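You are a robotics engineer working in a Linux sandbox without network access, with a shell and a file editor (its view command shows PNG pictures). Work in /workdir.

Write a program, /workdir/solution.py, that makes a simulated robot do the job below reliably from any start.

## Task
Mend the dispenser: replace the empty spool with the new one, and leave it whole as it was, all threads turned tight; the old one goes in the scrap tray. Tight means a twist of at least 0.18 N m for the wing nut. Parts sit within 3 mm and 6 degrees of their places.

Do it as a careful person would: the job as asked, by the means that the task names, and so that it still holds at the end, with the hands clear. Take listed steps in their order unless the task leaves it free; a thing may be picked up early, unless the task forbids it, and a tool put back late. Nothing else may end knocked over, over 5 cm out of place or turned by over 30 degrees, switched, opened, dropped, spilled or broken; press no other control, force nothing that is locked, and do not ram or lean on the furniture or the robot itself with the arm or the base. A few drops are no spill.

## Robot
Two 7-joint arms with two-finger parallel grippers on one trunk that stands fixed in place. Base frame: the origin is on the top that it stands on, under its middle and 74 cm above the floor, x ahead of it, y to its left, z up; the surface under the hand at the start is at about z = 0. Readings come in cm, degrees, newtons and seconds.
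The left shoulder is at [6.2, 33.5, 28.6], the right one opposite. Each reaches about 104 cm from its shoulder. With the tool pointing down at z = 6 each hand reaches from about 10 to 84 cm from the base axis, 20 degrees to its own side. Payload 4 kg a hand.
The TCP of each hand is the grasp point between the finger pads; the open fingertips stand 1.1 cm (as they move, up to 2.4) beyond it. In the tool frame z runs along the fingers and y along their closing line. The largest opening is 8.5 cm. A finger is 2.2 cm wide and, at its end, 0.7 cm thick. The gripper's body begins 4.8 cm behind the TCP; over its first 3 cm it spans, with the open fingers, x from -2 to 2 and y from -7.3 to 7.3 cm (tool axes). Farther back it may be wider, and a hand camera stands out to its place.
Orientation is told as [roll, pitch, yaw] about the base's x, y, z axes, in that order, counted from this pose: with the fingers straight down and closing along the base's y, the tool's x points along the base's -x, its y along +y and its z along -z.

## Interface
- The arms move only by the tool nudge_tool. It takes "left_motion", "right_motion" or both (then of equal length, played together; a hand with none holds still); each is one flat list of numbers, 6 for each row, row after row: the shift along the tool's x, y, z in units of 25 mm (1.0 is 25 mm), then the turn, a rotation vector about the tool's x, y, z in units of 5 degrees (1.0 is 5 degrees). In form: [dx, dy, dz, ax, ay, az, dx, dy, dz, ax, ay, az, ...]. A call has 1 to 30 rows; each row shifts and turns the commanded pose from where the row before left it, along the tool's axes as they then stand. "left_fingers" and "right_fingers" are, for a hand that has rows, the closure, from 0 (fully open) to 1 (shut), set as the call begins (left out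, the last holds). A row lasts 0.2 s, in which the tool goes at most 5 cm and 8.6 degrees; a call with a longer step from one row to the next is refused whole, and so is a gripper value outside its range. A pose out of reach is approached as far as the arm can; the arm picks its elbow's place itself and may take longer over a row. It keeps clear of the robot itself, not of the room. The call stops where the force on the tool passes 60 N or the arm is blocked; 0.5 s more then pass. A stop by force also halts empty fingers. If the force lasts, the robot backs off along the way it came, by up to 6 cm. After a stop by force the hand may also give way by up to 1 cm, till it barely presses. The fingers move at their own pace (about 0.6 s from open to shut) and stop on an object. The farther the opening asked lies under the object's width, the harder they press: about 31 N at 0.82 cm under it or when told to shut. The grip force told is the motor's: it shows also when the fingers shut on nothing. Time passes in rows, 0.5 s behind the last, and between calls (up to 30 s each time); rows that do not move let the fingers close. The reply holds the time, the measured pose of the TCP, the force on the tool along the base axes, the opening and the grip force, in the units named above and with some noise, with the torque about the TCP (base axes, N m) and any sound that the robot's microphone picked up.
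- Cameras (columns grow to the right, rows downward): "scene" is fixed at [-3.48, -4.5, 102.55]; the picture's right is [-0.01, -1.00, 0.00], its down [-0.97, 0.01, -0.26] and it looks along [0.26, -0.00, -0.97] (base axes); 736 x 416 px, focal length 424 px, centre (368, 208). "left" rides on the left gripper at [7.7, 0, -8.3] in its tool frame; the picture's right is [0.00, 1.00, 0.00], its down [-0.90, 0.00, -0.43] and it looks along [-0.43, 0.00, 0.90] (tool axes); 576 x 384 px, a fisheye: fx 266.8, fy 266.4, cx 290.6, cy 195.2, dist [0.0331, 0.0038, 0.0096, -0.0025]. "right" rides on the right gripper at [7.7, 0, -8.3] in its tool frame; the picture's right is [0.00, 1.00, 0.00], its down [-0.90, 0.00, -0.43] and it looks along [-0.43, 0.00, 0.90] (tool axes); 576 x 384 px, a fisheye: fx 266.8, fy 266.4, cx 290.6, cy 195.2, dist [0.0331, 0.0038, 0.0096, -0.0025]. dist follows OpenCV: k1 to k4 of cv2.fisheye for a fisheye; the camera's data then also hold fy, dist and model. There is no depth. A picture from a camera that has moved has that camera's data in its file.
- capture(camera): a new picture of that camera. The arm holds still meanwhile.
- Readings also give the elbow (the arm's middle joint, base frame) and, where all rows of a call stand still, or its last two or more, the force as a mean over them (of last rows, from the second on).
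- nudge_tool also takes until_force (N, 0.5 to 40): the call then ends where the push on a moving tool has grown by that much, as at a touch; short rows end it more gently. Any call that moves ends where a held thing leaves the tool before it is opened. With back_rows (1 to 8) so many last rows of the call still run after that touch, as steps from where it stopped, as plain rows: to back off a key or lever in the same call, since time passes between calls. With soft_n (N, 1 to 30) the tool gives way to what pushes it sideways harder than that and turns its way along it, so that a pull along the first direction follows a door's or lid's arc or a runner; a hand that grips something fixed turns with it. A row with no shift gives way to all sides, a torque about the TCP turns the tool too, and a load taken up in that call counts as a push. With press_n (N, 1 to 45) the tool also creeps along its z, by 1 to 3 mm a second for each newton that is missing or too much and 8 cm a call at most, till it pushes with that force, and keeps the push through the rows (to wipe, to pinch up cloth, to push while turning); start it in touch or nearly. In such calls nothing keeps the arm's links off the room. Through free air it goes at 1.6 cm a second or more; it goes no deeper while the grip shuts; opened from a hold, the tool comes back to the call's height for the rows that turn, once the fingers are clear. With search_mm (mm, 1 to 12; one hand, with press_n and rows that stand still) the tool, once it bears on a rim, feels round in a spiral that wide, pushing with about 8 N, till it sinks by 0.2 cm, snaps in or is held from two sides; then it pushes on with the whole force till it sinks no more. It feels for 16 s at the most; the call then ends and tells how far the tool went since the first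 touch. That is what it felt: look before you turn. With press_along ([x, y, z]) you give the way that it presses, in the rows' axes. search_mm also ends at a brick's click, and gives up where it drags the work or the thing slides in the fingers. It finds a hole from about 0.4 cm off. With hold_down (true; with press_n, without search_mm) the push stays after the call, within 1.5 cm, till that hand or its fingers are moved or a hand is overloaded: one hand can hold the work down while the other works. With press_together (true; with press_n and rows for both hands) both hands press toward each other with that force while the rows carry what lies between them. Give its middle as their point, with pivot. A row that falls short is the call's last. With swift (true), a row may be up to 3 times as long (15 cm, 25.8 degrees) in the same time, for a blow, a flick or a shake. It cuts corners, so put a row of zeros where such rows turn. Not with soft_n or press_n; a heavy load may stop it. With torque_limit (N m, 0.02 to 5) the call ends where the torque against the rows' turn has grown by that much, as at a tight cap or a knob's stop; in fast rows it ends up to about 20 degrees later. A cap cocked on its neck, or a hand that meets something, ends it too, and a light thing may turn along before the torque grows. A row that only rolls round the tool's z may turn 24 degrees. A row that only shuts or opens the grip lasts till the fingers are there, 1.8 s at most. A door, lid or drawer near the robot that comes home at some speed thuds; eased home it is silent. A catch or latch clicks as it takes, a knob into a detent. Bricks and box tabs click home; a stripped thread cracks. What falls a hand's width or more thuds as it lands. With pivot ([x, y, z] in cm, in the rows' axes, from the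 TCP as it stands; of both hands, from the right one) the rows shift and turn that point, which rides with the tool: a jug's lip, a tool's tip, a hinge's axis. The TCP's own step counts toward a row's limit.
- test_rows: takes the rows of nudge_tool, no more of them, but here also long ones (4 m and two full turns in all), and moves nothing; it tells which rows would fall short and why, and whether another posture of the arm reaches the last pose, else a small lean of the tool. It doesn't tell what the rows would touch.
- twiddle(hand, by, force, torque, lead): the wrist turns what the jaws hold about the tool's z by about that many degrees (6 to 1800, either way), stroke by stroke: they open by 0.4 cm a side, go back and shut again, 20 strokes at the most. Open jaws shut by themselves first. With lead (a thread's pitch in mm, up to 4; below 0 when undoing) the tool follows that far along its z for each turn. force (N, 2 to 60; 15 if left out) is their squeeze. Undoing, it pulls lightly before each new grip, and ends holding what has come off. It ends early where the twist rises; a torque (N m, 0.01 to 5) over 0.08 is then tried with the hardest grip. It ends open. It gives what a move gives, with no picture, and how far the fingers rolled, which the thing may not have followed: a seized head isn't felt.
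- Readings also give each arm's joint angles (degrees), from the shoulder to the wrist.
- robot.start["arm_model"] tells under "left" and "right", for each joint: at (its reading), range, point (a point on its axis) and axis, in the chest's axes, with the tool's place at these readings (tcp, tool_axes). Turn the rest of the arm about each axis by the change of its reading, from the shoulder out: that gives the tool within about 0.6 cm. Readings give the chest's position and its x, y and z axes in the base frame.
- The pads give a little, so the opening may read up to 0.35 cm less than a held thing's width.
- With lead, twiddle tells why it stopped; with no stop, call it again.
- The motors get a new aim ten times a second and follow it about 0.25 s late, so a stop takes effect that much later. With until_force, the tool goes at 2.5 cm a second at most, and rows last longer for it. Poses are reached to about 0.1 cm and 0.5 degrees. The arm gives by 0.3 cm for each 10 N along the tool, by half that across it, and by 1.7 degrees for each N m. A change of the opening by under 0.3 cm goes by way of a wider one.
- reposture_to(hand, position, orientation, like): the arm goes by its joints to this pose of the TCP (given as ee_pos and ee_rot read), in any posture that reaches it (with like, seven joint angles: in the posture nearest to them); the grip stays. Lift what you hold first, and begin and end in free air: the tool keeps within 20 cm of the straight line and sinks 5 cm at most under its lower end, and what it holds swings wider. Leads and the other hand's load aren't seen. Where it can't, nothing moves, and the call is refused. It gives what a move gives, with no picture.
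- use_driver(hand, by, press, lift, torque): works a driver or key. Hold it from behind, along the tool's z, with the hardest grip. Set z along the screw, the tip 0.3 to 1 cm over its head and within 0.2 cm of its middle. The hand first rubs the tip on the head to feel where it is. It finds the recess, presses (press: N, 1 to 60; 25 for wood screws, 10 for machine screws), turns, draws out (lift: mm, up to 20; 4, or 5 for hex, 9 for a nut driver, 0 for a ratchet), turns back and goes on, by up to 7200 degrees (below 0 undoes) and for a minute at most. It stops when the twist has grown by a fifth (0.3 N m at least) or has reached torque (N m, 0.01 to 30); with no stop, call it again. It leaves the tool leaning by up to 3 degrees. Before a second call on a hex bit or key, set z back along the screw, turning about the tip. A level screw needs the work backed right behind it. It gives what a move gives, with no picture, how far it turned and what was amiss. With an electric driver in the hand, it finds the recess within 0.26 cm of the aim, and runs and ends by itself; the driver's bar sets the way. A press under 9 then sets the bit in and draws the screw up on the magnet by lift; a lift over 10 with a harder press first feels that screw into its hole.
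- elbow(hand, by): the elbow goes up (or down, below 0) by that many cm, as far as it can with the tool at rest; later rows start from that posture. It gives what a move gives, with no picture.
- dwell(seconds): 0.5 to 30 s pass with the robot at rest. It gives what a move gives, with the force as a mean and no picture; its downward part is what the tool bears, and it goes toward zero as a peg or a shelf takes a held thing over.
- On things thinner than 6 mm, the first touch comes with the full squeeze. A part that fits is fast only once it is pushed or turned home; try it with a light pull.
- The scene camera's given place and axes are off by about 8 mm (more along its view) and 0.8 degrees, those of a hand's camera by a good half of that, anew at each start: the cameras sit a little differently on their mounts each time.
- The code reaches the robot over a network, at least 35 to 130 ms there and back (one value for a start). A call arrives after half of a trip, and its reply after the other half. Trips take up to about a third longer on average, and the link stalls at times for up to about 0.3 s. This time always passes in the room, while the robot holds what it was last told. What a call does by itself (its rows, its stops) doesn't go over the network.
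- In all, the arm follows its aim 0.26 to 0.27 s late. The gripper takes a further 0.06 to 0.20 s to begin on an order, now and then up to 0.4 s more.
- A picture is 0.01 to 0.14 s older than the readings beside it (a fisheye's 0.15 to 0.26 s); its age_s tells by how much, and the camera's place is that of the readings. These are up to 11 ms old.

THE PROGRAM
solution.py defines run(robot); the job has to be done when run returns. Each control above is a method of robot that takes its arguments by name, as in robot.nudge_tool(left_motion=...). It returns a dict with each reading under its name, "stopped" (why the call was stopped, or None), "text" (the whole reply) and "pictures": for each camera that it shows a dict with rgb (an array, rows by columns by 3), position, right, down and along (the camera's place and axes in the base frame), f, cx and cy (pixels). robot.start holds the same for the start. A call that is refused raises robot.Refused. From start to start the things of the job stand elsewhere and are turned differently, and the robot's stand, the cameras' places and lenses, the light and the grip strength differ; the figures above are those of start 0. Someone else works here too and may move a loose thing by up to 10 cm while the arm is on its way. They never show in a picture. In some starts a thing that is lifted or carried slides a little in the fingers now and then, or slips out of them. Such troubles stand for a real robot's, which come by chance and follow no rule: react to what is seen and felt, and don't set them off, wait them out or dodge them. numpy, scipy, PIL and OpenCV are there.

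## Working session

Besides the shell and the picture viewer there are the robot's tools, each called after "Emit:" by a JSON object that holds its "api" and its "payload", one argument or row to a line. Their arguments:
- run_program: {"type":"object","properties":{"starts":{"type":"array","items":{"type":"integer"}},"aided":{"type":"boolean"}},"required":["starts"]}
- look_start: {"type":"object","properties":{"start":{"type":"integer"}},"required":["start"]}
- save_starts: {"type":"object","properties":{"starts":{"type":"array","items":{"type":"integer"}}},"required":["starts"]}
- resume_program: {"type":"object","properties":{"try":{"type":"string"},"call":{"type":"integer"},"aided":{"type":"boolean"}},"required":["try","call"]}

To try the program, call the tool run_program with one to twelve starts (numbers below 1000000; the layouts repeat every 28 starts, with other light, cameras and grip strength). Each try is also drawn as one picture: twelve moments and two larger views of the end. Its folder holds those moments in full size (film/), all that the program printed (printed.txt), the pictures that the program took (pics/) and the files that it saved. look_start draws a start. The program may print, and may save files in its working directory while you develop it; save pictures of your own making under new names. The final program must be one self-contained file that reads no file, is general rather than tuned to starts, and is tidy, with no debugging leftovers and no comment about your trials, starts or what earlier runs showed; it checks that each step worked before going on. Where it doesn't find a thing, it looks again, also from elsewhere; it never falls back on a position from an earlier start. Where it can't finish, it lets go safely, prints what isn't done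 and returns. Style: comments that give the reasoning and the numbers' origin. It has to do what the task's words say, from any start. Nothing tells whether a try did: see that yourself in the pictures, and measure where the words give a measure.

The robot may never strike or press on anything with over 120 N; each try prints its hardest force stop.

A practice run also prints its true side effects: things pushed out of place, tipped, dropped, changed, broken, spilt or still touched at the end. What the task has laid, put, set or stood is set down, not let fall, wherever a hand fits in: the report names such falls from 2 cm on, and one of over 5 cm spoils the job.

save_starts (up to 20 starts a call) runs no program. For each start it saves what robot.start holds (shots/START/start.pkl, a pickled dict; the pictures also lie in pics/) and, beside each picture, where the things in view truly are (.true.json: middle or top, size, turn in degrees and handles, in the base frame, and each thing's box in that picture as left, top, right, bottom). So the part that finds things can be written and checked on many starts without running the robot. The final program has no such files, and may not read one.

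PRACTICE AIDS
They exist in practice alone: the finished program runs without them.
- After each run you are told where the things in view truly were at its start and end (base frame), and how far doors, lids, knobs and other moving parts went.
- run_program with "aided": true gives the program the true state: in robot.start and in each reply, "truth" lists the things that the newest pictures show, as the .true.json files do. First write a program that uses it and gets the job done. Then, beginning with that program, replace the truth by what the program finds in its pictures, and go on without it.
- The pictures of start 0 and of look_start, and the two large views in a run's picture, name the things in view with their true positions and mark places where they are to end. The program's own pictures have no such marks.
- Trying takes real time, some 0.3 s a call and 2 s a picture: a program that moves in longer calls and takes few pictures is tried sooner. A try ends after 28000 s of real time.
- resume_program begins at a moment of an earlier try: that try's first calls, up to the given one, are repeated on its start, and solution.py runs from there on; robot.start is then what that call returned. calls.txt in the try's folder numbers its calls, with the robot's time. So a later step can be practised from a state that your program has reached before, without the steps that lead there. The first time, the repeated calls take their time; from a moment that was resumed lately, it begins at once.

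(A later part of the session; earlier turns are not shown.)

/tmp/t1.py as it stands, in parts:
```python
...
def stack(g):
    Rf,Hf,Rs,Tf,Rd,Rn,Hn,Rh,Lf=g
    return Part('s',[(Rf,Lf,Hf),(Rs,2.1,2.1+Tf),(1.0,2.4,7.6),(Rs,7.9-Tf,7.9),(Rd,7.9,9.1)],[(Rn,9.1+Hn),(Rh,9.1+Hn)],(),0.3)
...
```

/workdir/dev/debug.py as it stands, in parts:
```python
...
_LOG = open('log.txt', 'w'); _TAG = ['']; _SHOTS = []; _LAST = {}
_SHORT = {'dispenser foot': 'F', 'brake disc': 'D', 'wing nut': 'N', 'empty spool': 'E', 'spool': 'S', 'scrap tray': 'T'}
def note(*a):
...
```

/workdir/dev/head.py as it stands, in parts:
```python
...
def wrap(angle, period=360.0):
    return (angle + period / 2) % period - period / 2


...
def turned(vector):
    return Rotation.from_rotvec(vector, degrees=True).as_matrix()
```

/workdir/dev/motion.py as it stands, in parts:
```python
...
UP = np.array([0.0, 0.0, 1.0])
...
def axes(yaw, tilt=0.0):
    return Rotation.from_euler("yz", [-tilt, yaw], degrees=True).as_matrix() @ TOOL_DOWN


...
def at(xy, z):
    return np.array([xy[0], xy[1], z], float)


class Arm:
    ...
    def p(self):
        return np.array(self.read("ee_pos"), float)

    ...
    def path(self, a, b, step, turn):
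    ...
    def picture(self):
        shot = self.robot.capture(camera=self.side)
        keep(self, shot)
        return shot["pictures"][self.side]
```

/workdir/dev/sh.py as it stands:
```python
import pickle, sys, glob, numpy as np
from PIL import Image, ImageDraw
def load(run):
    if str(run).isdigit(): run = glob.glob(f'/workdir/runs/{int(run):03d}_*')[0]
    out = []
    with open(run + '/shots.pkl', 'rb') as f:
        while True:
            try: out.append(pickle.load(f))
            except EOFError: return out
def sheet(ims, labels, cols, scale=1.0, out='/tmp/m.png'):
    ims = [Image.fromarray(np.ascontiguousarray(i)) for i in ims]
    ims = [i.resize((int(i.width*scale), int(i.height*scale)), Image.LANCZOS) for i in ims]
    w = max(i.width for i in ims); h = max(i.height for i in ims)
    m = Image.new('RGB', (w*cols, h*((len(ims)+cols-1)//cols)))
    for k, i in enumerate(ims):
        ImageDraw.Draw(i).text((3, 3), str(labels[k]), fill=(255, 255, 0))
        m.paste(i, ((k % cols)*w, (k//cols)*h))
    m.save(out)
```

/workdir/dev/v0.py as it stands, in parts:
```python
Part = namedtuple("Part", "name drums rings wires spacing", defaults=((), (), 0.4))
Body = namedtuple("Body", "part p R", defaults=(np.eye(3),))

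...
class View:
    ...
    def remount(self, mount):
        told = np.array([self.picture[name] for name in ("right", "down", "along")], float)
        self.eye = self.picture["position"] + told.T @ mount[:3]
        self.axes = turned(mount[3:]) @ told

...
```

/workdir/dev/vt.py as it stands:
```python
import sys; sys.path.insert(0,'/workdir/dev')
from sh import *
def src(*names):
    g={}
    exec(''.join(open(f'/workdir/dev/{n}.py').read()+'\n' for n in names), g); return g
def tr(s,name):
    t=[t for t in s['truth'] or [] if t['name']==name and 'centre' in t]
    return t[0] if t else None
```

View /tmp/m.png

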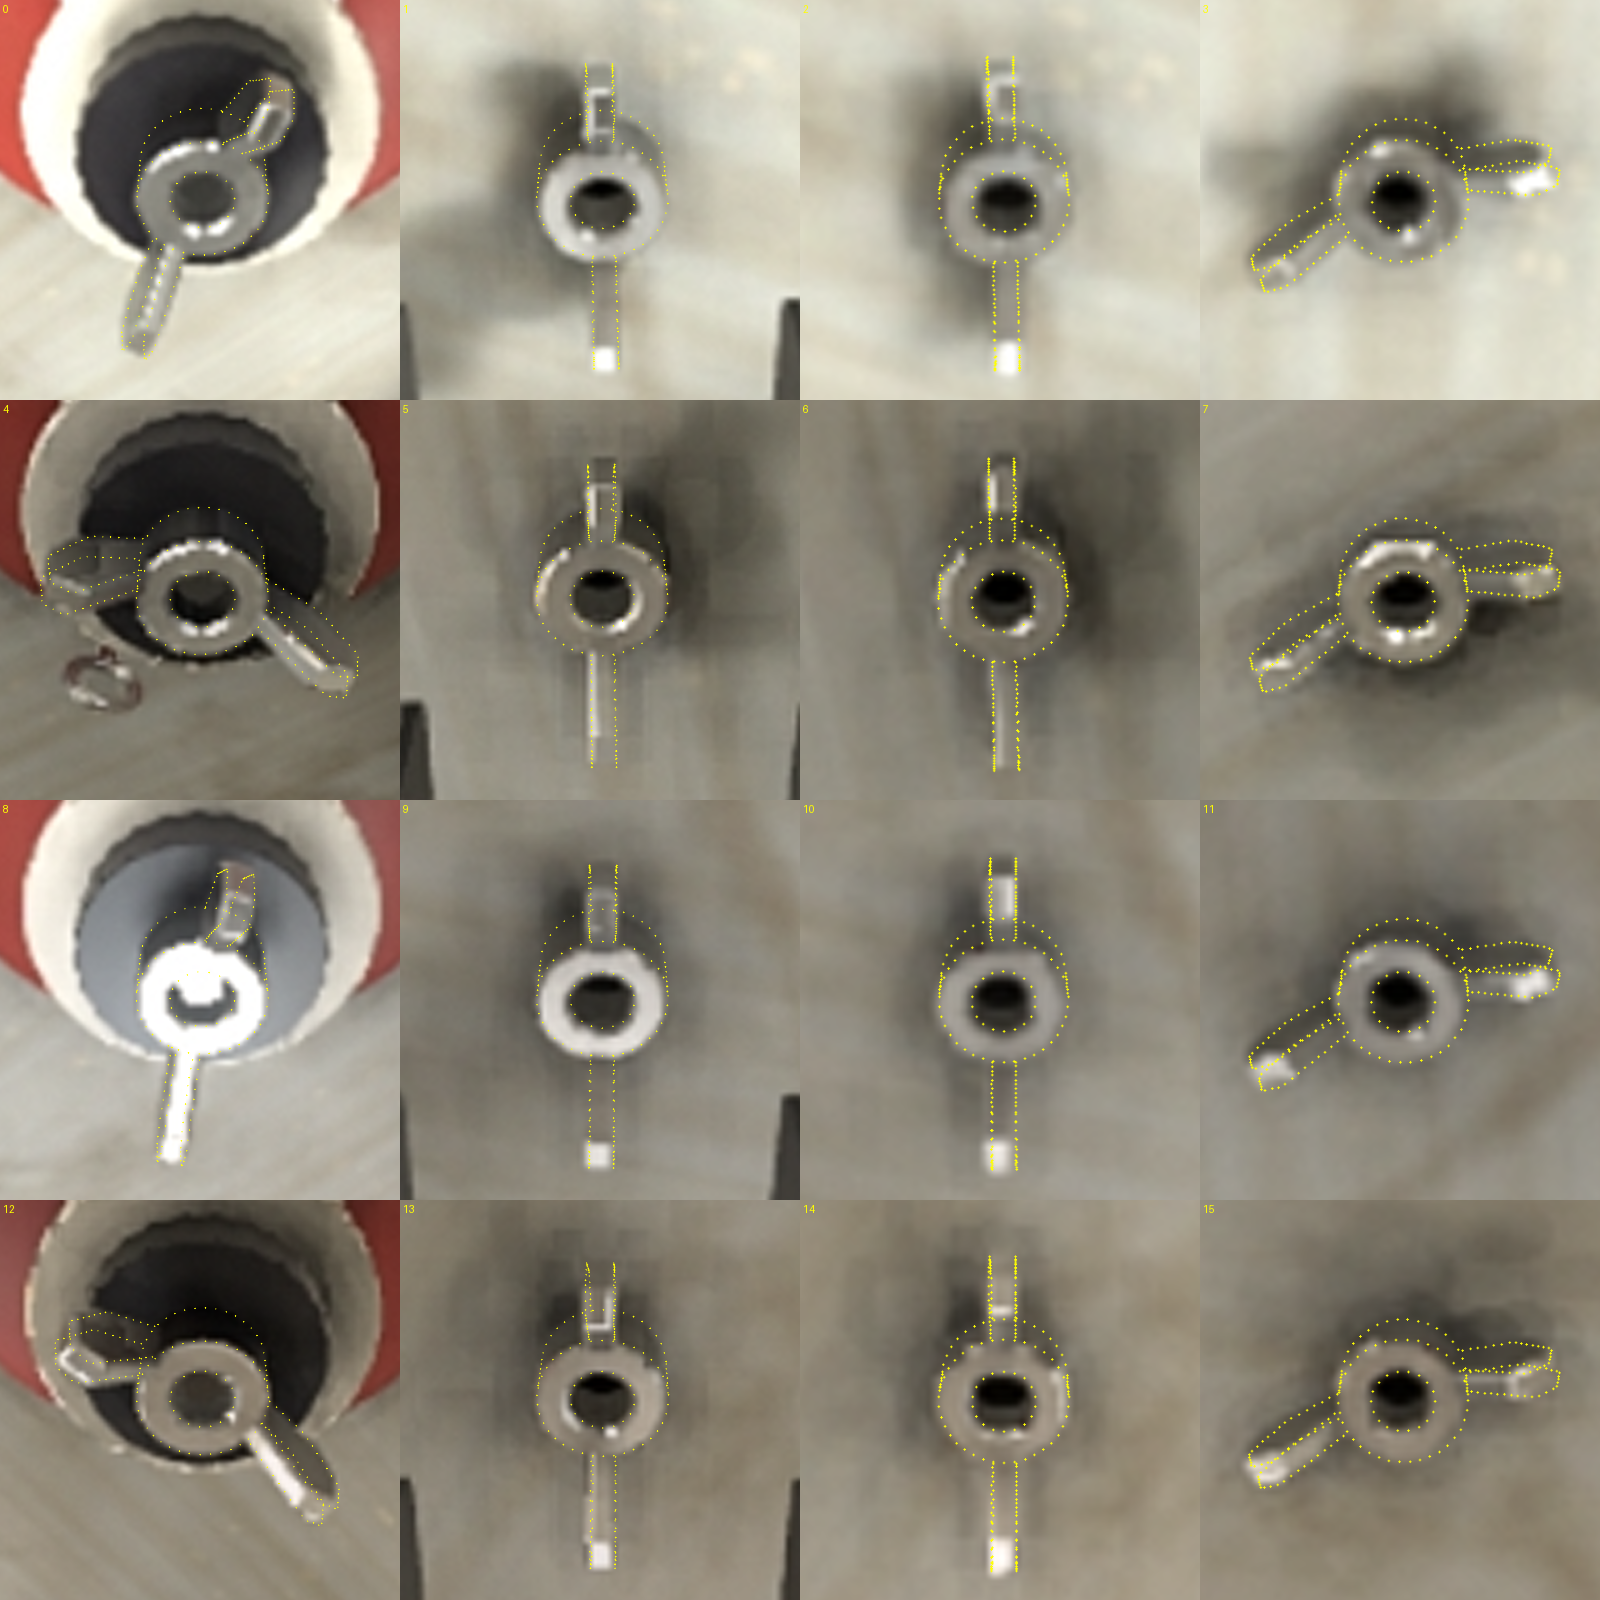

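```bash
cd /workdir && cat > dev/v1.py <<'E'
Part = namedtuple("Part", "name drums rings wires spacing height width", defaults=(0.0,))
Body = namedtuple("Body", "part p R", defaults=(np.eye(3),))

WING = [(0.9, 1.03), (1.8, 2.2), (2.1, 2.1), (2.2, 1.5), (1.7, 0.6), (0.9, 0.15)]
WINGS = [((side * a[0], y, a[1]), (side * b[0], y, b[1])) for a, b in zip(WING, WING[1:]) for side in (-1, 1) for y in (-0.17, 0.17)]
FLANGES = [(2.81, 0.15, 0.3), (2.81, 5.5, 5.65)]
BORES = [(0.6, 0.15), (0.6, 5.65)]
RIM = [(7, 7, 2.5), (7, -7, 2.5), (-7, -7, 2.5), (-7, 7, 2.5)]

FOOT = Part("dispenser", [(6.48, 0.55, 1.13)], [], [], 0.5, 9.8)
NEW = Part("new spool", FLANGES + [(2.5, 0.3, 5.5)], BORES, [], 0.4, 5.8, 5.6)
OLD = Part("empty spool", FLANGES + [(1.0, 0.3, 5.5)], BORES, [], 0.4, 5.8, 5.6)
DISC = Part("brake disc", [(1.84, 0.0, 1.1)], [(0.55, 0.0), (0.55, 1.1)], [], 0.25, 1.2, 3.7)
NUT = Part("wing nut", [(0.9, 0.0, 1.03)], [(0.44, 0.0), (0.44, 1.03), (0.9, 1.03)], WINGS, 0.2, 2.2, 1.75)
TRAY = Part("scrap tray", [], [], list(zip(RIM, RIM[1:] + RIM[:1])), 0.7, 2.5)


def fingertip(gap):
    return float(np.interp(gap, [1.7, 3.6, 5.4, 7.0, 8.5], [2.4, 2.35, 2.05, 1.65, 1.1]))


class View:
    def __init__(self, picture, mount=np.zeros(6)):
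        self.picture = picture
        self.rgb = cv2.GaussianBlur(picture["rgb"].astype(np.float32), (0, 0), 0.6)
        self.clear = np.zeros(self.rgb.shape[:2], np.uint8)
        self.clear[3:-3, 3:-3] = 1
        self.remount(mount)

    def remount(self, mount):
        told = np.array([self.picture[name] for name in ("right", "down", "along")], float)
        self.eye = self.picture["position"] + told.T @ mount[:3]
        self.axes = turned(mount[3:]) @ told

    def project(self, points):
        pic = self.picture
        local = (points - self.eye) @ self.axes.T
        off = np.hypot(local[..., 0], local[..., 1]) + 1e-9
        angle = np.minimum(np.arctan2(off, local[..., 2]), 1.4)
        if pic.get("model") == "fisheye":
            radius = angle * np.polyval([*pic["dist"][::-1], 1], angle**2)
        else:
            radius = np.tan(angle)
        scale = [pic["f"], pic.get("fy", pic["f"])]
        return local[..., :2] * (radius / off)[..., None] * scale + [pic["cx"], pic["cy"]]

    def hide(self, points):
        cv2.fillConvexPoly(self.clear, cv2.convexHull(np.rint(self.project(points)).astype(np.int32)), 0)

    def hide_fingers(self, p, R, gap):
        tip, half = fingertip(gap), gap / 2
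        for side in (-1, 1):
            pad = [(1.2, half - 0.05, tip + 0.1), (1.2, half + 0.9, tip + 0.1), (1.2, half + 1.7, tip - 3.8), (1.2, half - 0.05, tip - 3.8)]
            link = [(1.9, half, tip - 3.5), (1.9, half + 2.6, tip - 3.2), (1.9, 7.3, -4.5), (1.9, 7.3, -7), (1.9, min(half, 1.0), -7)]
            for corners in (pad, link):
                self.hide(p + np.array([(x * face, y * side, z) for x, y, z in corners for face in (-1, 1)]) @ R.T)

    @staticmethod
    def sample(image, pixels):
        pixels = pixels.astype(np.float32)
        return cv2.remap(image, pixels[..., 0], pixels[..., 1], cv2.INTER_LINEAR)

    @cached_property
    def shades(self):
        return cv2.transform(self.rgb, np.array([[0.33, 0.33, 0.33], [0.7, -0.7, 0], [0.35, 0.35, -0.7]]))

    @cached_property
    def grain(self):
        gx, gy = (cv2.Sobel(self.shades, cv2.CV_32F, *order) / 8 for order in ((1, 0), (0, 1)))
        xx, xy, yy = (cv2.GaussianBlur(product.sum(2), (0, 0), 0.8) for product in (gx * gx, gx * gy, gy * gy))
        faint = 2.0 * math.sqrt(np.median(xx + yy)) + 1.5
        return np.dstack([xx - yy, 2 * xy, xx + yy + faint**2]) * (self.clear / (xx + yy + faint**2))[..., None]

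    @cached_property
    def tints(self):
        r, g, b = np.moveaxis((self.rgb + 10) / (np.median(self.rgb, axis=(0, 1)) + 10), 2, 0)
        return {"red": r > 1.35 * np.maximum(g, b), "green": g > 1.2 * np.maximum(r, b), "blue": (b > 1.5 * r) & (b > 1.2 * g)}


def outline(body, eye):
    part = body.part
    eye = body.R.T @ (eye - body.p)
    points, ways = [], []

    def line(a, b):
        n = math.ceil(math.dist(a, b) / part.spacing / 1.5)
        ways.append(np.tile(np.subtract(b, a), (n, 1)) / n)
        points.append(a + ways[-1] * (np.arange(n)[:, None] + 0.5))

    def circle(r, z, shown):
        n = max(12, round(2 * np.pi * r / part.spacing))
        angle = np.arange(n) * 2 * np.pi / n
        out = np.column_stack([np.cos(angle), np.sin(angle), 0 * angle])
        out = out[shown(out @ eye > r)]
        points.append(r * out + z * UP)
        ways.append(out[:, [1, 0, 2]] * [-part.spacing, part.spacing, 0])

    for r, low, high in part.drums:
        circle(r, low, lambda side: side != (eye[2] < low))
        circle(r, high, lambda side: side != (eye[2] > high))
        if math.hypot(*eye[:2]) > r and high - low > part.spacing:
            for sign in (-1, 1):
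                angle = math.atan2(eye[1], eye[0]) + sign * math.acos(r / math.hypot(*eye[:2]))
                line(*[(r * math.cos(angle), r * math.sin(angle), z) for z in (low, high)])
    for r, z in part.rings:
        circle(r, z, np.ones_like)
    for a, b in part.wires:
        line(a, b)
    points, ways = np.concatenate(points), np.concatenate(ways)
    ray = eye - points + 1e-9
    nearest = -(points[:, :2] * ray[:, :2]).sum(1) / (ray[:, :2] ** 2).sum(1)
    seen = np.ones(len(points), bool)
    for r, low, high in part.drums:
        enter, leave = np.sort([(z - points[:, 2]) / ray[:, 2] for z in (low + 0.01, high - 0.01)], axis=0)
        enter = np.maximum(enter, 0)
        closest = points + np.clip(nearest, enter, leave)[:, None] * ray
        seen &= (leave < enter) | (np.hypot(closest[:, 0], closest[:, 1]) > r - 0.01)
    return body.p + points[seen] @ body.R.T, ways[seen] @ body.R.T


def drawn(view, body):
    points, ways = outline(body, view.eye)
    pixels = view.project(points)
    along = view.project(points + 0.1 * ways) - pixels
    length = np.linalg.norm(along, axis=1) + 1e-9
    return points, pixels, along[:, ::-1] * [1, -1] / length[:, None], length / length.sum()


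def agreement(grain, normals):
    x, y = normals[..., 0], normals[..., 1]
    return grain[..., 0] * (x * x - y * y) + grain[..., 1] * 2 * x * y


def slide(view, body, half=0.0):
    points, pixels, normals, weight = drawn(view, body)
    per_cm = np.array([view.project(points + step) - pixels for step in np.eye(3)[:2]], np.float32)
    ticks = np.linspace(-half, half, 1 + 2 * math.ceil(half * np.abs(per_cm).max() / 2.0))
    shifts = np.stack(np.meshgrid(ticks, ticks), -1).reshape(-1, 2)
    grain = view.sample(view.grain, pixels + np.tensordot(shifts, per_cm, 1))
    score = agreement(grain, normals) @ weight / np.maximum(grain[..., 2] @ weight, 0.6)
    return float(score.max()), body._replace(p=body.p + at(shifts[score.argmax()], 0))


def edges(view, body, reach):
    points, pixels, normals, weight = drawn(view, body)
    steps = np.arange(-reach - 1, reach + 1.1, 0.5)
    line = pixels[:, None] + normals[:, None] * steps[:, None]
    shades = view.sample(view.shades, line)
    slope = np.linalg.norm(shades[:, 2:] - shades[:, :-2], axis=2)
    before, peak, after = slope[:, :-2], slope[:, 1:-1], slope[:, 2:]
    steps = steps[2:-2]
    agree = agreement(view.sample(view.grain, line[:, 2:-2]), normals[:, None])
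    merit = np.sqrt(peak) * agree * (peak >= before) * (peak > after) * (1 - 0.6 * (steps / reach) ** 2)
    best = np.arange(len(points)), merit.argmax(1)
    offset = steps[best[1]] + 0.25 * (after - before)[best] / ((2 * peak - before - after)[best] + 1e-6)
    good = (merit[best] > 0) & (agree[best] > 0.3)
    return points[good], (pixels + normals * offset[:, None])[good], normals[good], (weight / weight.max() * agree[best])[good]


def fit(views, body, give, frame=np.eye(3), reaches=(3, 2), mount=None):
    """give: expected size of the errors (shift xyz in cm, turn xyz in degrees; in the frame's axes)."""
    give = np.r_[give, np.zeros(6) if mount is None else [0.4, 0.4, 0.6, 0.5, 0.5, 0.5]]
    free = give > 0
    middle = body.p + body.R[:, 2] * body.part.height / 2

    def place(x):
        change = np.zeros(12)
        change[free] = x * give[free]
        if mount is not None:
            mount[:] = change[6:]
            for view in views:
                view.remount(mount)
        turn = turned(frame @ change[3:6])
        return Body(body.part, middle + frame @ change[:3] + turn @ (body.p - middle), turn @ body.R)

    def misses(x, found, scale):
        now, out = place(x), [0.5 * x]
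        for view, (local, pixels, normals, weight) in zip(views, found):
            miss = ((view.project(now.p + local @ now.R.T) - pixels) * normals).sum(1)
            out.append(np.sign(miss) * scale * np.sqrt(weight * np.log1p((miss / scale) ** 2)))
        return np.concatenate(out)

    x = np.zeros(free.sum())
    for reach in reaches:
        now = place(x)
        found = [((points - now.p) @ now.R, *rest) for points, *rest in (edges(view, now, reach) for view in views)]
        x = least_squares(misses, x, args=(found, 0.3 * reach), method="lm", xtol=1e-3, ftol=1e-3).x
    now = place(x)
    return float(np.mean([slide(view, now)[0] for view in views])), now


def share(view, body, tint):
    inside = np.zeros_like(view.clear)
    cv2.fillConvexPoly(inside, cv2.convexHull(np.rint(drawn(view, body)[1]).astype(np.int32)), 1)
    inside &= view.clear
    return view.tints[tint][inside > 0].sum() / max(inside.sum(), 1)


def upright(part, xy, z=0.0, yaw=0.0):
    return Body(part, at(xy, z), turned(yaw * UP))


def lying(part, xy, z=0.0, yaw=0.0):
    R = turned(yaw * UP) @ turned([90, 0, 0])
    return Body(part, at(xy, z + part.width / 2 - 0.05) - R[:, 2] * part.height / 2, R)
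E
cat > /tmp/t4.py <<'E'
import sys; sys.path.insert(0,'/workdir/dev')
from vt import *
import time
globals().update(src('head','v1'))
R=sorted(glob.glob('/workdir/runs/015_*'))
X=np.array(pickle.load(open('/tmp/mounts2.pkl','rb')))
P={'wing nut':NUT,'brake disc':DISC,'empty spool':OLD,'spool':NEW,'dispenser foot':FOOT,'scrap tray':TRAY}
rows=[]
rng=np.random.default_rng(0)
for i,r in enumerate(R):
    for k,s in enumerate(load(r)):
        v=View(s['pic'],X[i,:6]); v.hide_fingers(s['p'],s['R'],s['gap'])
        for name,part in P.items():
            t=tr(s,name)
            if not t or t['tilt']>3 or t['foot_top_z'][0]>0.1: continue
            c=np.array(t['centre']); off=np.linalg.norm(c[:2]-s['p'][:2])
            u,w=v.project(c)
            if off>25 or not(20<u<556 and 20<w<250): continue
            if s['gap']<5.55 and s['tag'].split()[-1] in('held','over','low'): continue
            t0=time.time()
            xy=c[:2]+rng.uniform(-2,2,2)
            yaws=range(0,180,15) if part is NUT else range(0,90,6) if part is TRAY else [0]
            sc,b=max((slide(v,upright(part,xy,0,y),2.5) for y in yaws),key=lambda a:a[0])
            sc2,b=fit([v],b,[1,1,0,0,0,10 if part in(NUT,TRAY) else 0])
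            e=b.p[:2]-c[:2]-(X[i,6:] if part is FOOT and 0 else 0)
            ye=wrap(math.degrees(math.atan2(b.R[1,0],b.R[0,0]))-t['yaw'],180 if part is NUT else 90)
            rows.append((name,i,k,off,s['p'][2],np.linalg.norm(e),ye,sc2,time.time()-t0,*[share(v,b,c) for c in('red','green','blue')]))
for name in P:
    for lab,f in(('near',lambda r:r[3]<1.5),('far',lambda r:r[3]>=1.5)):
        A=np.array([r[1:] for r in rows if r[0]==name and f(r)])
        if not len(A): continue
        q=lambda j,p:np.percentile(A[:,j],p).round(2)
        print(name,lab,len(A),'err',q(4,[50,90,100]),'yaw',np.percentile(abs(A[:,5]),[50,90,100]).round(0) if name in('wing nut','scrap tray') else '','score',q(6,[0,5,50]),'t',q(7,50),'rgb',q(8,[0,5,100]),q(9,[0,5,100]),q(10,[0,5,100]))
        print('   bad',[(int(a[0]),int(a[1]),round(a[4],1),round(a[6],2)) for a in A.tolist() if a[4]>0.5][:12])
E
time python3 /tmp/t4.py
```

```text
wing nut near 60 err [0.05 0.11 0.32] yaw [ 1. 11. 17.] score [0.23 0.33 0.47] t 0.2 rgb [0.   0.   0.01] [0. 0. 0.] [0. 0. 0.]
   bad []
wing nut far 98 err [0.09 0.21 0.76] yaw [ 3. 12. 28.] score [0.2  0.31 0.42] t 0.15 rgb [0.   0.   0.01] [0. 0. 0.] [0.   0.   0.13]
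   bad [(10, 39, 0.8, 0.28)]
brake disc near 27 err [0.07 0.09 0.12] yaw  score [0.67 0.67 0.79] t 0.06 rgb [0. 0. 0.] [0. 0. 0.] [0. 0. 0.]
   bad []
brake disc far 46 err [0.11 0.21 0.28] yaw  score [0.61 0.68 0.83] t 0.03 rgb [0. 0. 0.] [0. 0. 0.] [0. 0. 0.]
   bad []
empty spool near 24 err [0.05 0.09 0.24] yaw  score [0.81 0.82 0.85] t 0.03 rgb [0.   0.   0.01] [0. 0. 0.] [0. 0. 0.]
   bad []
empty spool far 37 err [0.1  0.19 0.23] yaw  score [0.73 0.75 0.83] t 0.02 rgb [0.   0.   0.01] [0. 0. 0.] [0. 0. 0.]
   bad []
spool near 27 err [0.05 0.09 0.11] yaw  score [0.74 0.75 0.81] t 0.03 rgb [0.   0.   0.01] [0. 0. 0.] [0.05 0.05 0.26]
   bad []
spool far 112 err [0.09 0.19 0.73] yaw  score [0.63 0.7  0.79] t 0.03 rgb [0.   0.   0.01] [0. 0. 0.] [0.   0.06 0.61]
   bad [(10, 32, 0.7, 0.75)]
dispenser foot near 83 err [0.05 0.09 0.11] yaw  score [0.62 0.7  0.77] t 0.02 rgb [0.46 0.51 0.87] [0. 0. 0.] [0. 0. 0.]
   bad []
dispenser foot far 94 err [0.19 0.35 0.55] yaw  score [0.53 0.58 0.75] t 0.02 rgb [0.54 0.58 0.9 ] [0. 0. 0.] [0. 0. 0.]
   bad [(8, 15, 0.6, 0.78), (11, 15, 0.5, 0.77)]
scrap tray far 67 err [0.33 0.47 0.56] yaw [0. 1. 1.] score [0.5  0.65 0.75] t 0.07 rgb [0. 0. 0.] [0.36 0.69 0.91] [0. 0. 0.]
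   bad [(11, 14, 0.6, 0.71), (11, 38, 0.5, 0.77)]
real	1m2.084s
user	1m5.385s
sys	0m1.670s
```

```bash
cd /workdir && cat > /tmp/t5.py <<'E'
import sys; sys.path.insert(0,'/workdir/dev')
from vt import *
import time
globals().update(src('head','v1'))
R=sorted(glob.glob('/workdir/runs/015_*'))
X=np.array(pickle.load(open('/tmp/mounts2.pkl','rb')))
TOP=[((s*a[0],y,a[1]),(s*b[0],y,b[1])) for a,b in zip(WING[:2],WING[1:3]) for s in(-1,1) for y in(-.17,.17)]
HUB=NUT._replace(wires=[],drums=[],rings=[(0.44,1.03),(0.9,1.03)],spacing=0.15)
NUT2=NUT._replace(wires=TOP,drums=[],rings=[(0.44,1.03),(0.9,1.03)],spacing=0.15)
P=[('wing nut',HUB,[0]),('wing nut',NUT2,range(0,180,20)),('brake disc',DISC,[0]),('empty spool',OLD,[0]),('spool',NEW,[0])]
def dark(v,b):
    g=v.shades[...,0]; a=np.linspace(0,6.28,16,endpoint=False); u=np.c_[np.cos(a),np.sin(a),0*a]
    f=lambda r:v.sample(g,v.project(b.p+1.03*UP+r*u)[None])[0]
    return np.percentile(np.r_[f(0.1),f(0.25)],30)/np.median(f(0.67))
for i,r in enumerate(R):
    S=load(r); S=[s for s in S if s['tag'].endswith('high') and s['tag']!='high']
    S=S[-1:]
    for s in S:
        v=View(s['pic'],X[i,:6]); v.hide_fingers(s['p'],s['R'],s['gap'])
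        out=f"{r[-2:]} "
        for name,part,yaws in P:
            t=tr(s,name); res=[]; t0=time.time()
            for x in np.arange(-24,25,6):
                for y in np.arange(-24,25,6):
                    if math.hypot(x,y)>27: continue
                    res.append(max((slide(v,upright(part,s['p'][:2]+[x,y],0,yw),3) for yw in yaws),key=lambda a:a[0]))
            res.sort(key=lambda a:-a[0]); res=[fit([v],b,[1,1,0,0,0,10*(len(yaws)>1)]) for _,b in res[:5]]
            res.sort(key=lambda a:-a[0])
            isT=lambda b: t and np.linalg.norm(b.p[:2]-t['centre'][:2])<1
            T=[a for a in res if isT(a[1])]; F=[a for a in res if not isT(a[1])]
            def what(b):
                d=[(np.linalg.norm(v.project(b.p+UP)-v.project(np.array(q['centre']))),q['name']) for q in s['truth'] if 'centre' in q]
                return min(d)[1][:5]
            dk=lambda b:'/%.1f'%dark(v,b) if name=='wing nut' else ''
            out+=f"| {name[:3]} {'%.2f'%T[0][0]+dk(T[0][1]) if T else '--'} v {F[0][0]:.2f}{dk(F[0][1])} {what(F[0][1])} "
        print(out)
E
time python3 /tmp/t5.py
```

```text
28 | win -- v 0.59/0.1 spool | win 0.42/0.5 v 0.50/0.2 spool | bra 0.86 v 0.65 dispe | emp -- v 0.83 spool | spo 0.82 v 0.31 spool 
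29 | win 0.53/0.4 v 0.59/0.3 spool | win 0.40/0.4 v 0.49/0.3 spool | bra -- v 0.69 leafl | emp -- v 0.63 spool | spo 0.75 v 0.56 dispe 
30 | win 0.56/0.3 v 0.63/0.0 spool | win 0.53/0.3 v 0.49/0.2 empty | bra 0.75 v 0.45 dispe | emp 0.84 v 0.80 spool | spo 0.78 v 0.80 empty 
31 | win 0.85/0.2 v 0.59/0.0 spool | win 0.54/0.2 v 0.50/0.3 empty | bra -- v 0.61 dispe | emp 0.90 v 0.82 spool | spo 0.79 v 0.90 empty 
32 | win -- v 0.43/1.1 brake | win -- v 0.36/1.0 empty | bra 0.75 v 0.45 dispe | emp -- v 0.73 dispe | spo -- v 0.64 dispe 
33 | win 0.78/0.1 v 0.73/2.1 leafl | win 0.63/0.1 v 0.55/2.1 leafl | bra 0.84 v 0.54 dispe | emp 0.87 v 0.66 spool | spo 0.78 v 0.82 empty 
36 | win 0.44/0.1 v 0.59/0.1 spool | win 0.42/0.1 v 0.51/0.1 spool | bra 0.70 v 0.71 brake | emp -- v 0.84 spool | spo 0.84 v 0.43 brake 
37 | win -- v 0.68/0.1 empty | win -- v 0.48/0.1 empty | bra 0.85 v 0.56 dispe | emp 0.80 v 0.77 spool | spo 0.76 v 0.75 empty 
38 | win 0.77/0.1 v 0.89/2.6 leafl | win 0.58/0.1 v 0.63/2.6 leafl | bra 0.45 v 0.58 wing  | emp -- v 0.63 spool | spo 0.78 v 0.50 dispe 
39 | win 0.75/0.4 v 0.60/0.1 empty | win 0.46/0.4 v 0.49/0.0 spool | bra -- v 0.56 dispe | emp 0.81 v 0.78 spool | spo 0.76 v 0.80 empty 
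40 | win 0.51/0.1 v 0.51/0.0 spool | win 0.41/0.1 v 0.50/0.1 spool | bra 0.84 v 0.52 dispe | emp 0.90 v 0.77 spool | spo 0.77 v 0.90 empty 
real	0m47.972s
user	0m47.877s
sys	0m0.235s
```

```bash
cd /workdir && cat > /tmp/t6.py <<'E'
import sys; sys.path.insert(0,'/workdir/dev')
from vt import *
globals().update(src('head','v1'))
R=sorted(glob.glob('/workdir/runs/015_*'))
X=np.array(pickle.load(open('/tmp/mounts2.pkl','rb')))
TOP=[((s*a[0],y,a[1]),(s*b[0],y,b[1])) for a,b in zip(WING[:2],WING[1:3]) for s in(-1,1) for y in(-.17,.17)]
N={'nut':('wing nut',NUT),'disc':('brake disc',DISC),'old':('empty spool',OLD),'new':('spool',NEW)}
N.update({'wing':N['nut'],'brake':N['disc'],'empty':N['old'],'spool':N['new']})
rng=np.random.default_rng(1); rows={}; ims=[]; labs=[]
for i,r in enumerate(R):
    for s in load(r):
        w=s['tag'].split()
        if not(w[-1] in('held','over','low') and w[0] in N) or s['gap']<1: continue
        name,part=N[w[0]]; t=tr(s,name)
        if not t or (part in(NEW,OLD) and s['pose'][2]): continue
        v=View(s['pic'],X[i,:6]); v.hide_fingers(s['p'],s['R'],s['gap'])
        c=np.array(t['centre']); Rt=s['R']
        b0=Body(part,c-part.height/2*UP,turned([0,0,t['yaw']]))
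        for rep in range(2):
            b=b0._replace(p=b0.p+Rt@[rng.uniform(-.25,.25),0,rng.uniform(-.1,.4)])
            b=max((slide(v,b._replace(p=b.p+Rt@[x,0,z])) for x in np.arange(-.6,.61,.1) for z in (-.4,-.2,0,.2,.4)),key=lambda a:a[0])[1]
            for lab,give in(('tilt',[.5,.05,.5,1,5,2*(part is NUT)]),('flat',[.5,.05,.5,0,0,2*(part is NUT)])):
                sc,f=fit([v],b,give,Rt,(3,2,2))
                e=Rt.T@(f.p-b0.p); ax=Rt.T@f.R[:,2]
                rows.setdefault((name,lab),[]).append([*e,math.degrees(math.asin(ax[0])),sc])
        if w[-1]=='over' and i in(0,2,3,7) and part is not OLD:
            Z=4; im=cv2.resize(v.picture['rgb']*(0.5+0.5*v.clear[...,None]),None,fx=Z,fy=Z,interpolation=cv2.INTER_CUBIC).clip(0,255).astype(np.uint8)
            for q in drawn(v,f)[1]: cv2.circle(im,tuple(np.rint((q+.5)*Z-.5).astype(int)),2,(255,255,0),-1)
            ims.append(cv2.resize(im[150*Z:350*Z,190*Z:390*Z],(400,400))); labs.append(r[-2:])
for k,A in sorted(rows.items()):
    A=np.array(A); print(k,len(A),'mean',A.mean(0).round(2),'sd',A.std(0).round(2),'max',abs(A).max(0).round(2)[:4],'minscore',A[:,4].min().round(2))
sheet(ims,labs,4,1)
E
time python3 /tmp/t6.py
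```

```text
('brake disc', 'flat') 36 mean [ 0.03 -0.   -0.04 -0.01  0.74] sd [0.05 0.04 0.03 0.13 0.04] max [0.12 0.07 0.11 0.3 ] minscore 0.68
('brake disc', 'tilt') 36 mean [-0.02 -0.    0.02  1.56  0.75] sd [0.04 0.04 0.03 0.29 0.04] max [0.09 0.08 0.08 2.1 ] minscore 0.69
('empty spool', 'flat') 36 mean [-0.   -0.02 -0.   -0.01  0.63] sd [0.07 0.04 0.06 0.15 0.07] max [0.28 0.1  0.25 0.3 ] minscore 0.44
('empty spool', 'tilt') 36 mean [-0.04 -0.01  0.01  0.31  0.64] sd [0.09 0.05 0.06 0.59 0.07] max [0.23 0.15 0.15 1.27] minscore 0.45
('spool', 'flat') 20 mean [ 0.02  0.   -0.04 -0.02  0.77] sd [0.07 0.03 0.06 0.18 0.03] max [0.26 0.05 0.14 0.3 ] minscore 0.71
('spool', 'tilt') 20 mean [-0.06  0.01 -0.01  0.68  0.78] sd [0.1  0.03 0.06 0.53 0.03] max [0.28 0.06 0.11 1.65] minscore 0.73
('wing nut', 'flat') 82 mean [-0.17  0.    0.18 -0.05  0.53] sd [0.22 0.04 0.24 0.13 0.08] max [0.81 0.1  0.86 0.3 ] minscore 0.36
('wing nut', 'tilt') 82 mean [-0.01  0.    0.01 -3.39  0.54] sd [0.16 0.04 0.17 3.12 0.07] max [0.73 0.11 0.78 9.14] minscore 0.38
real	0m45.708s
user	0m44.118s
sys	0m2.472s
```

View /tmp/m.png

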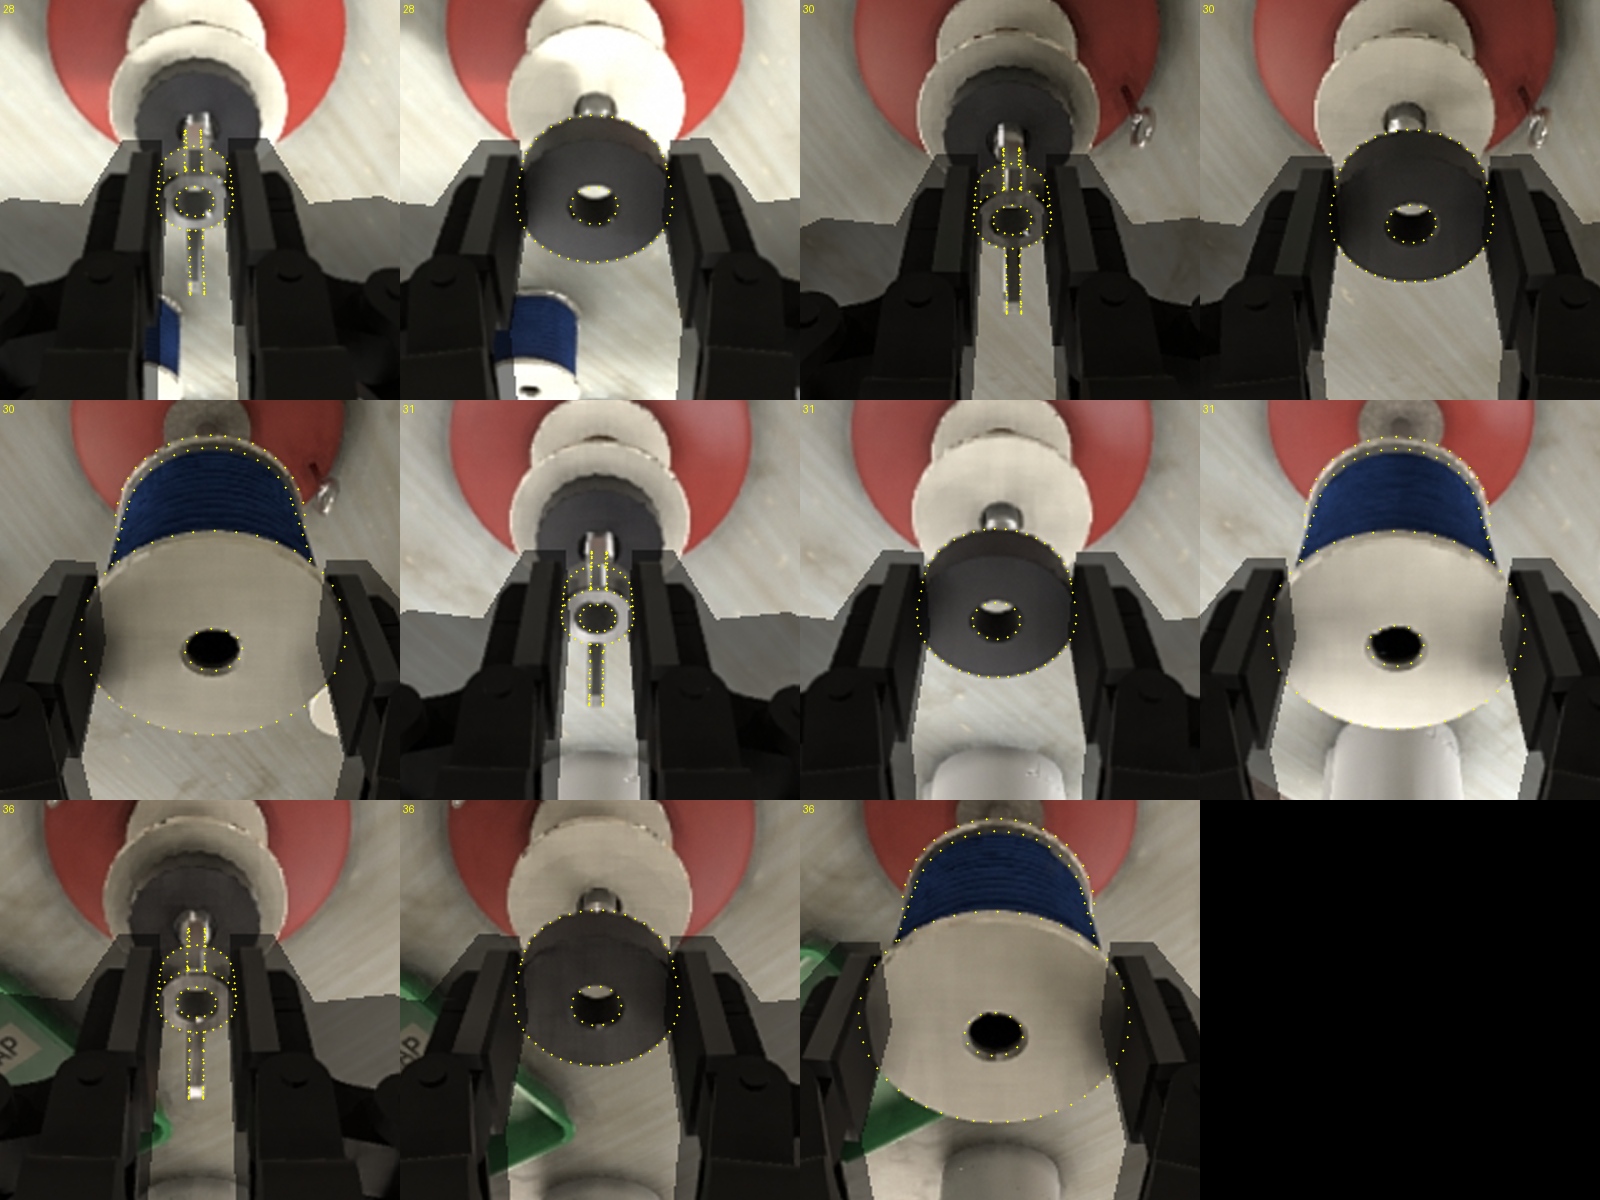

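```bash
cd /workdir && cat > /tmp/t7.py <<'E'
import sys; sys.path.insert(0,'/workdir/dev')
from vt import *
globals().update(src('head','v1'))
R=sorted(glob.glob('/workdir/runs/015_*'))
X=np.array(pickle.load(open('/tmp/mounts2.pkl','rb')))
ims=[];labs=[]
for i in (0,1,2,3,5,9):
    S=load(R[i])[:4]; c=np.array(tr(S[0],'dispenser foot')['centre'][:2])
    t=np.arange(-45,45,0.25); G=np.stack(np.broadcast_arrays(c[0]-t[:,None],c[1]-t[None],0*t[None]),-1)
    free=np.zeros(G.shape[:2],np.uint8)
    for k,s in enumerate(S):
        v=View(s['pic'],X[i,:6]); v.hide_fingers(s['p'],s['R'],s['gap'])
        q=v.project(G); g=v.sample(v.grain,q); rgb=v.sample(v.rgb,q)
        tint=v.sample(np.float32(sum(v.tints.values())),q)
        plain=((np.hypot(g[...,0],g[...,1])<0.5)&(g[...,2]>0.9)&(tint<0.1)).astype(np.uint8)
        plain=cv2.morphologyEx(plain,cv2.MORPH_CLOSE,np.ones((1,1),np.uint8))
        core=(cv2.distanceTransform(plain,cv2.DIST_L2,3)>6).astype(np.uint8)
        n,lab=cv2.connectedComponents(core)
        seeds=np.unique(lab[np.linalg.norm(G[...,:2]-c,axis=2)<10])
        keep=cv2.dilate(np.isin(lab,seeds[seeds>0]).astype(np.uint8),cv2.getStructuringElement(cv2.MORPH_ELLIPSE,(13,13)))
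        free|=keep
        if k==0: base=rgb.clip(0,255).astype(np.uint8); p0=plain; k0=keep
    ims+=[base,np.dstack([p0*255,k0*255,free*255])]; labs+=[R[i][-2:],'']
sheet(ims,labs,4,1.15)
E
time python3 /tmp/t7.py
```

```text
real	0m4.930s
user	0m4.799s
sys	0m0.417s
```

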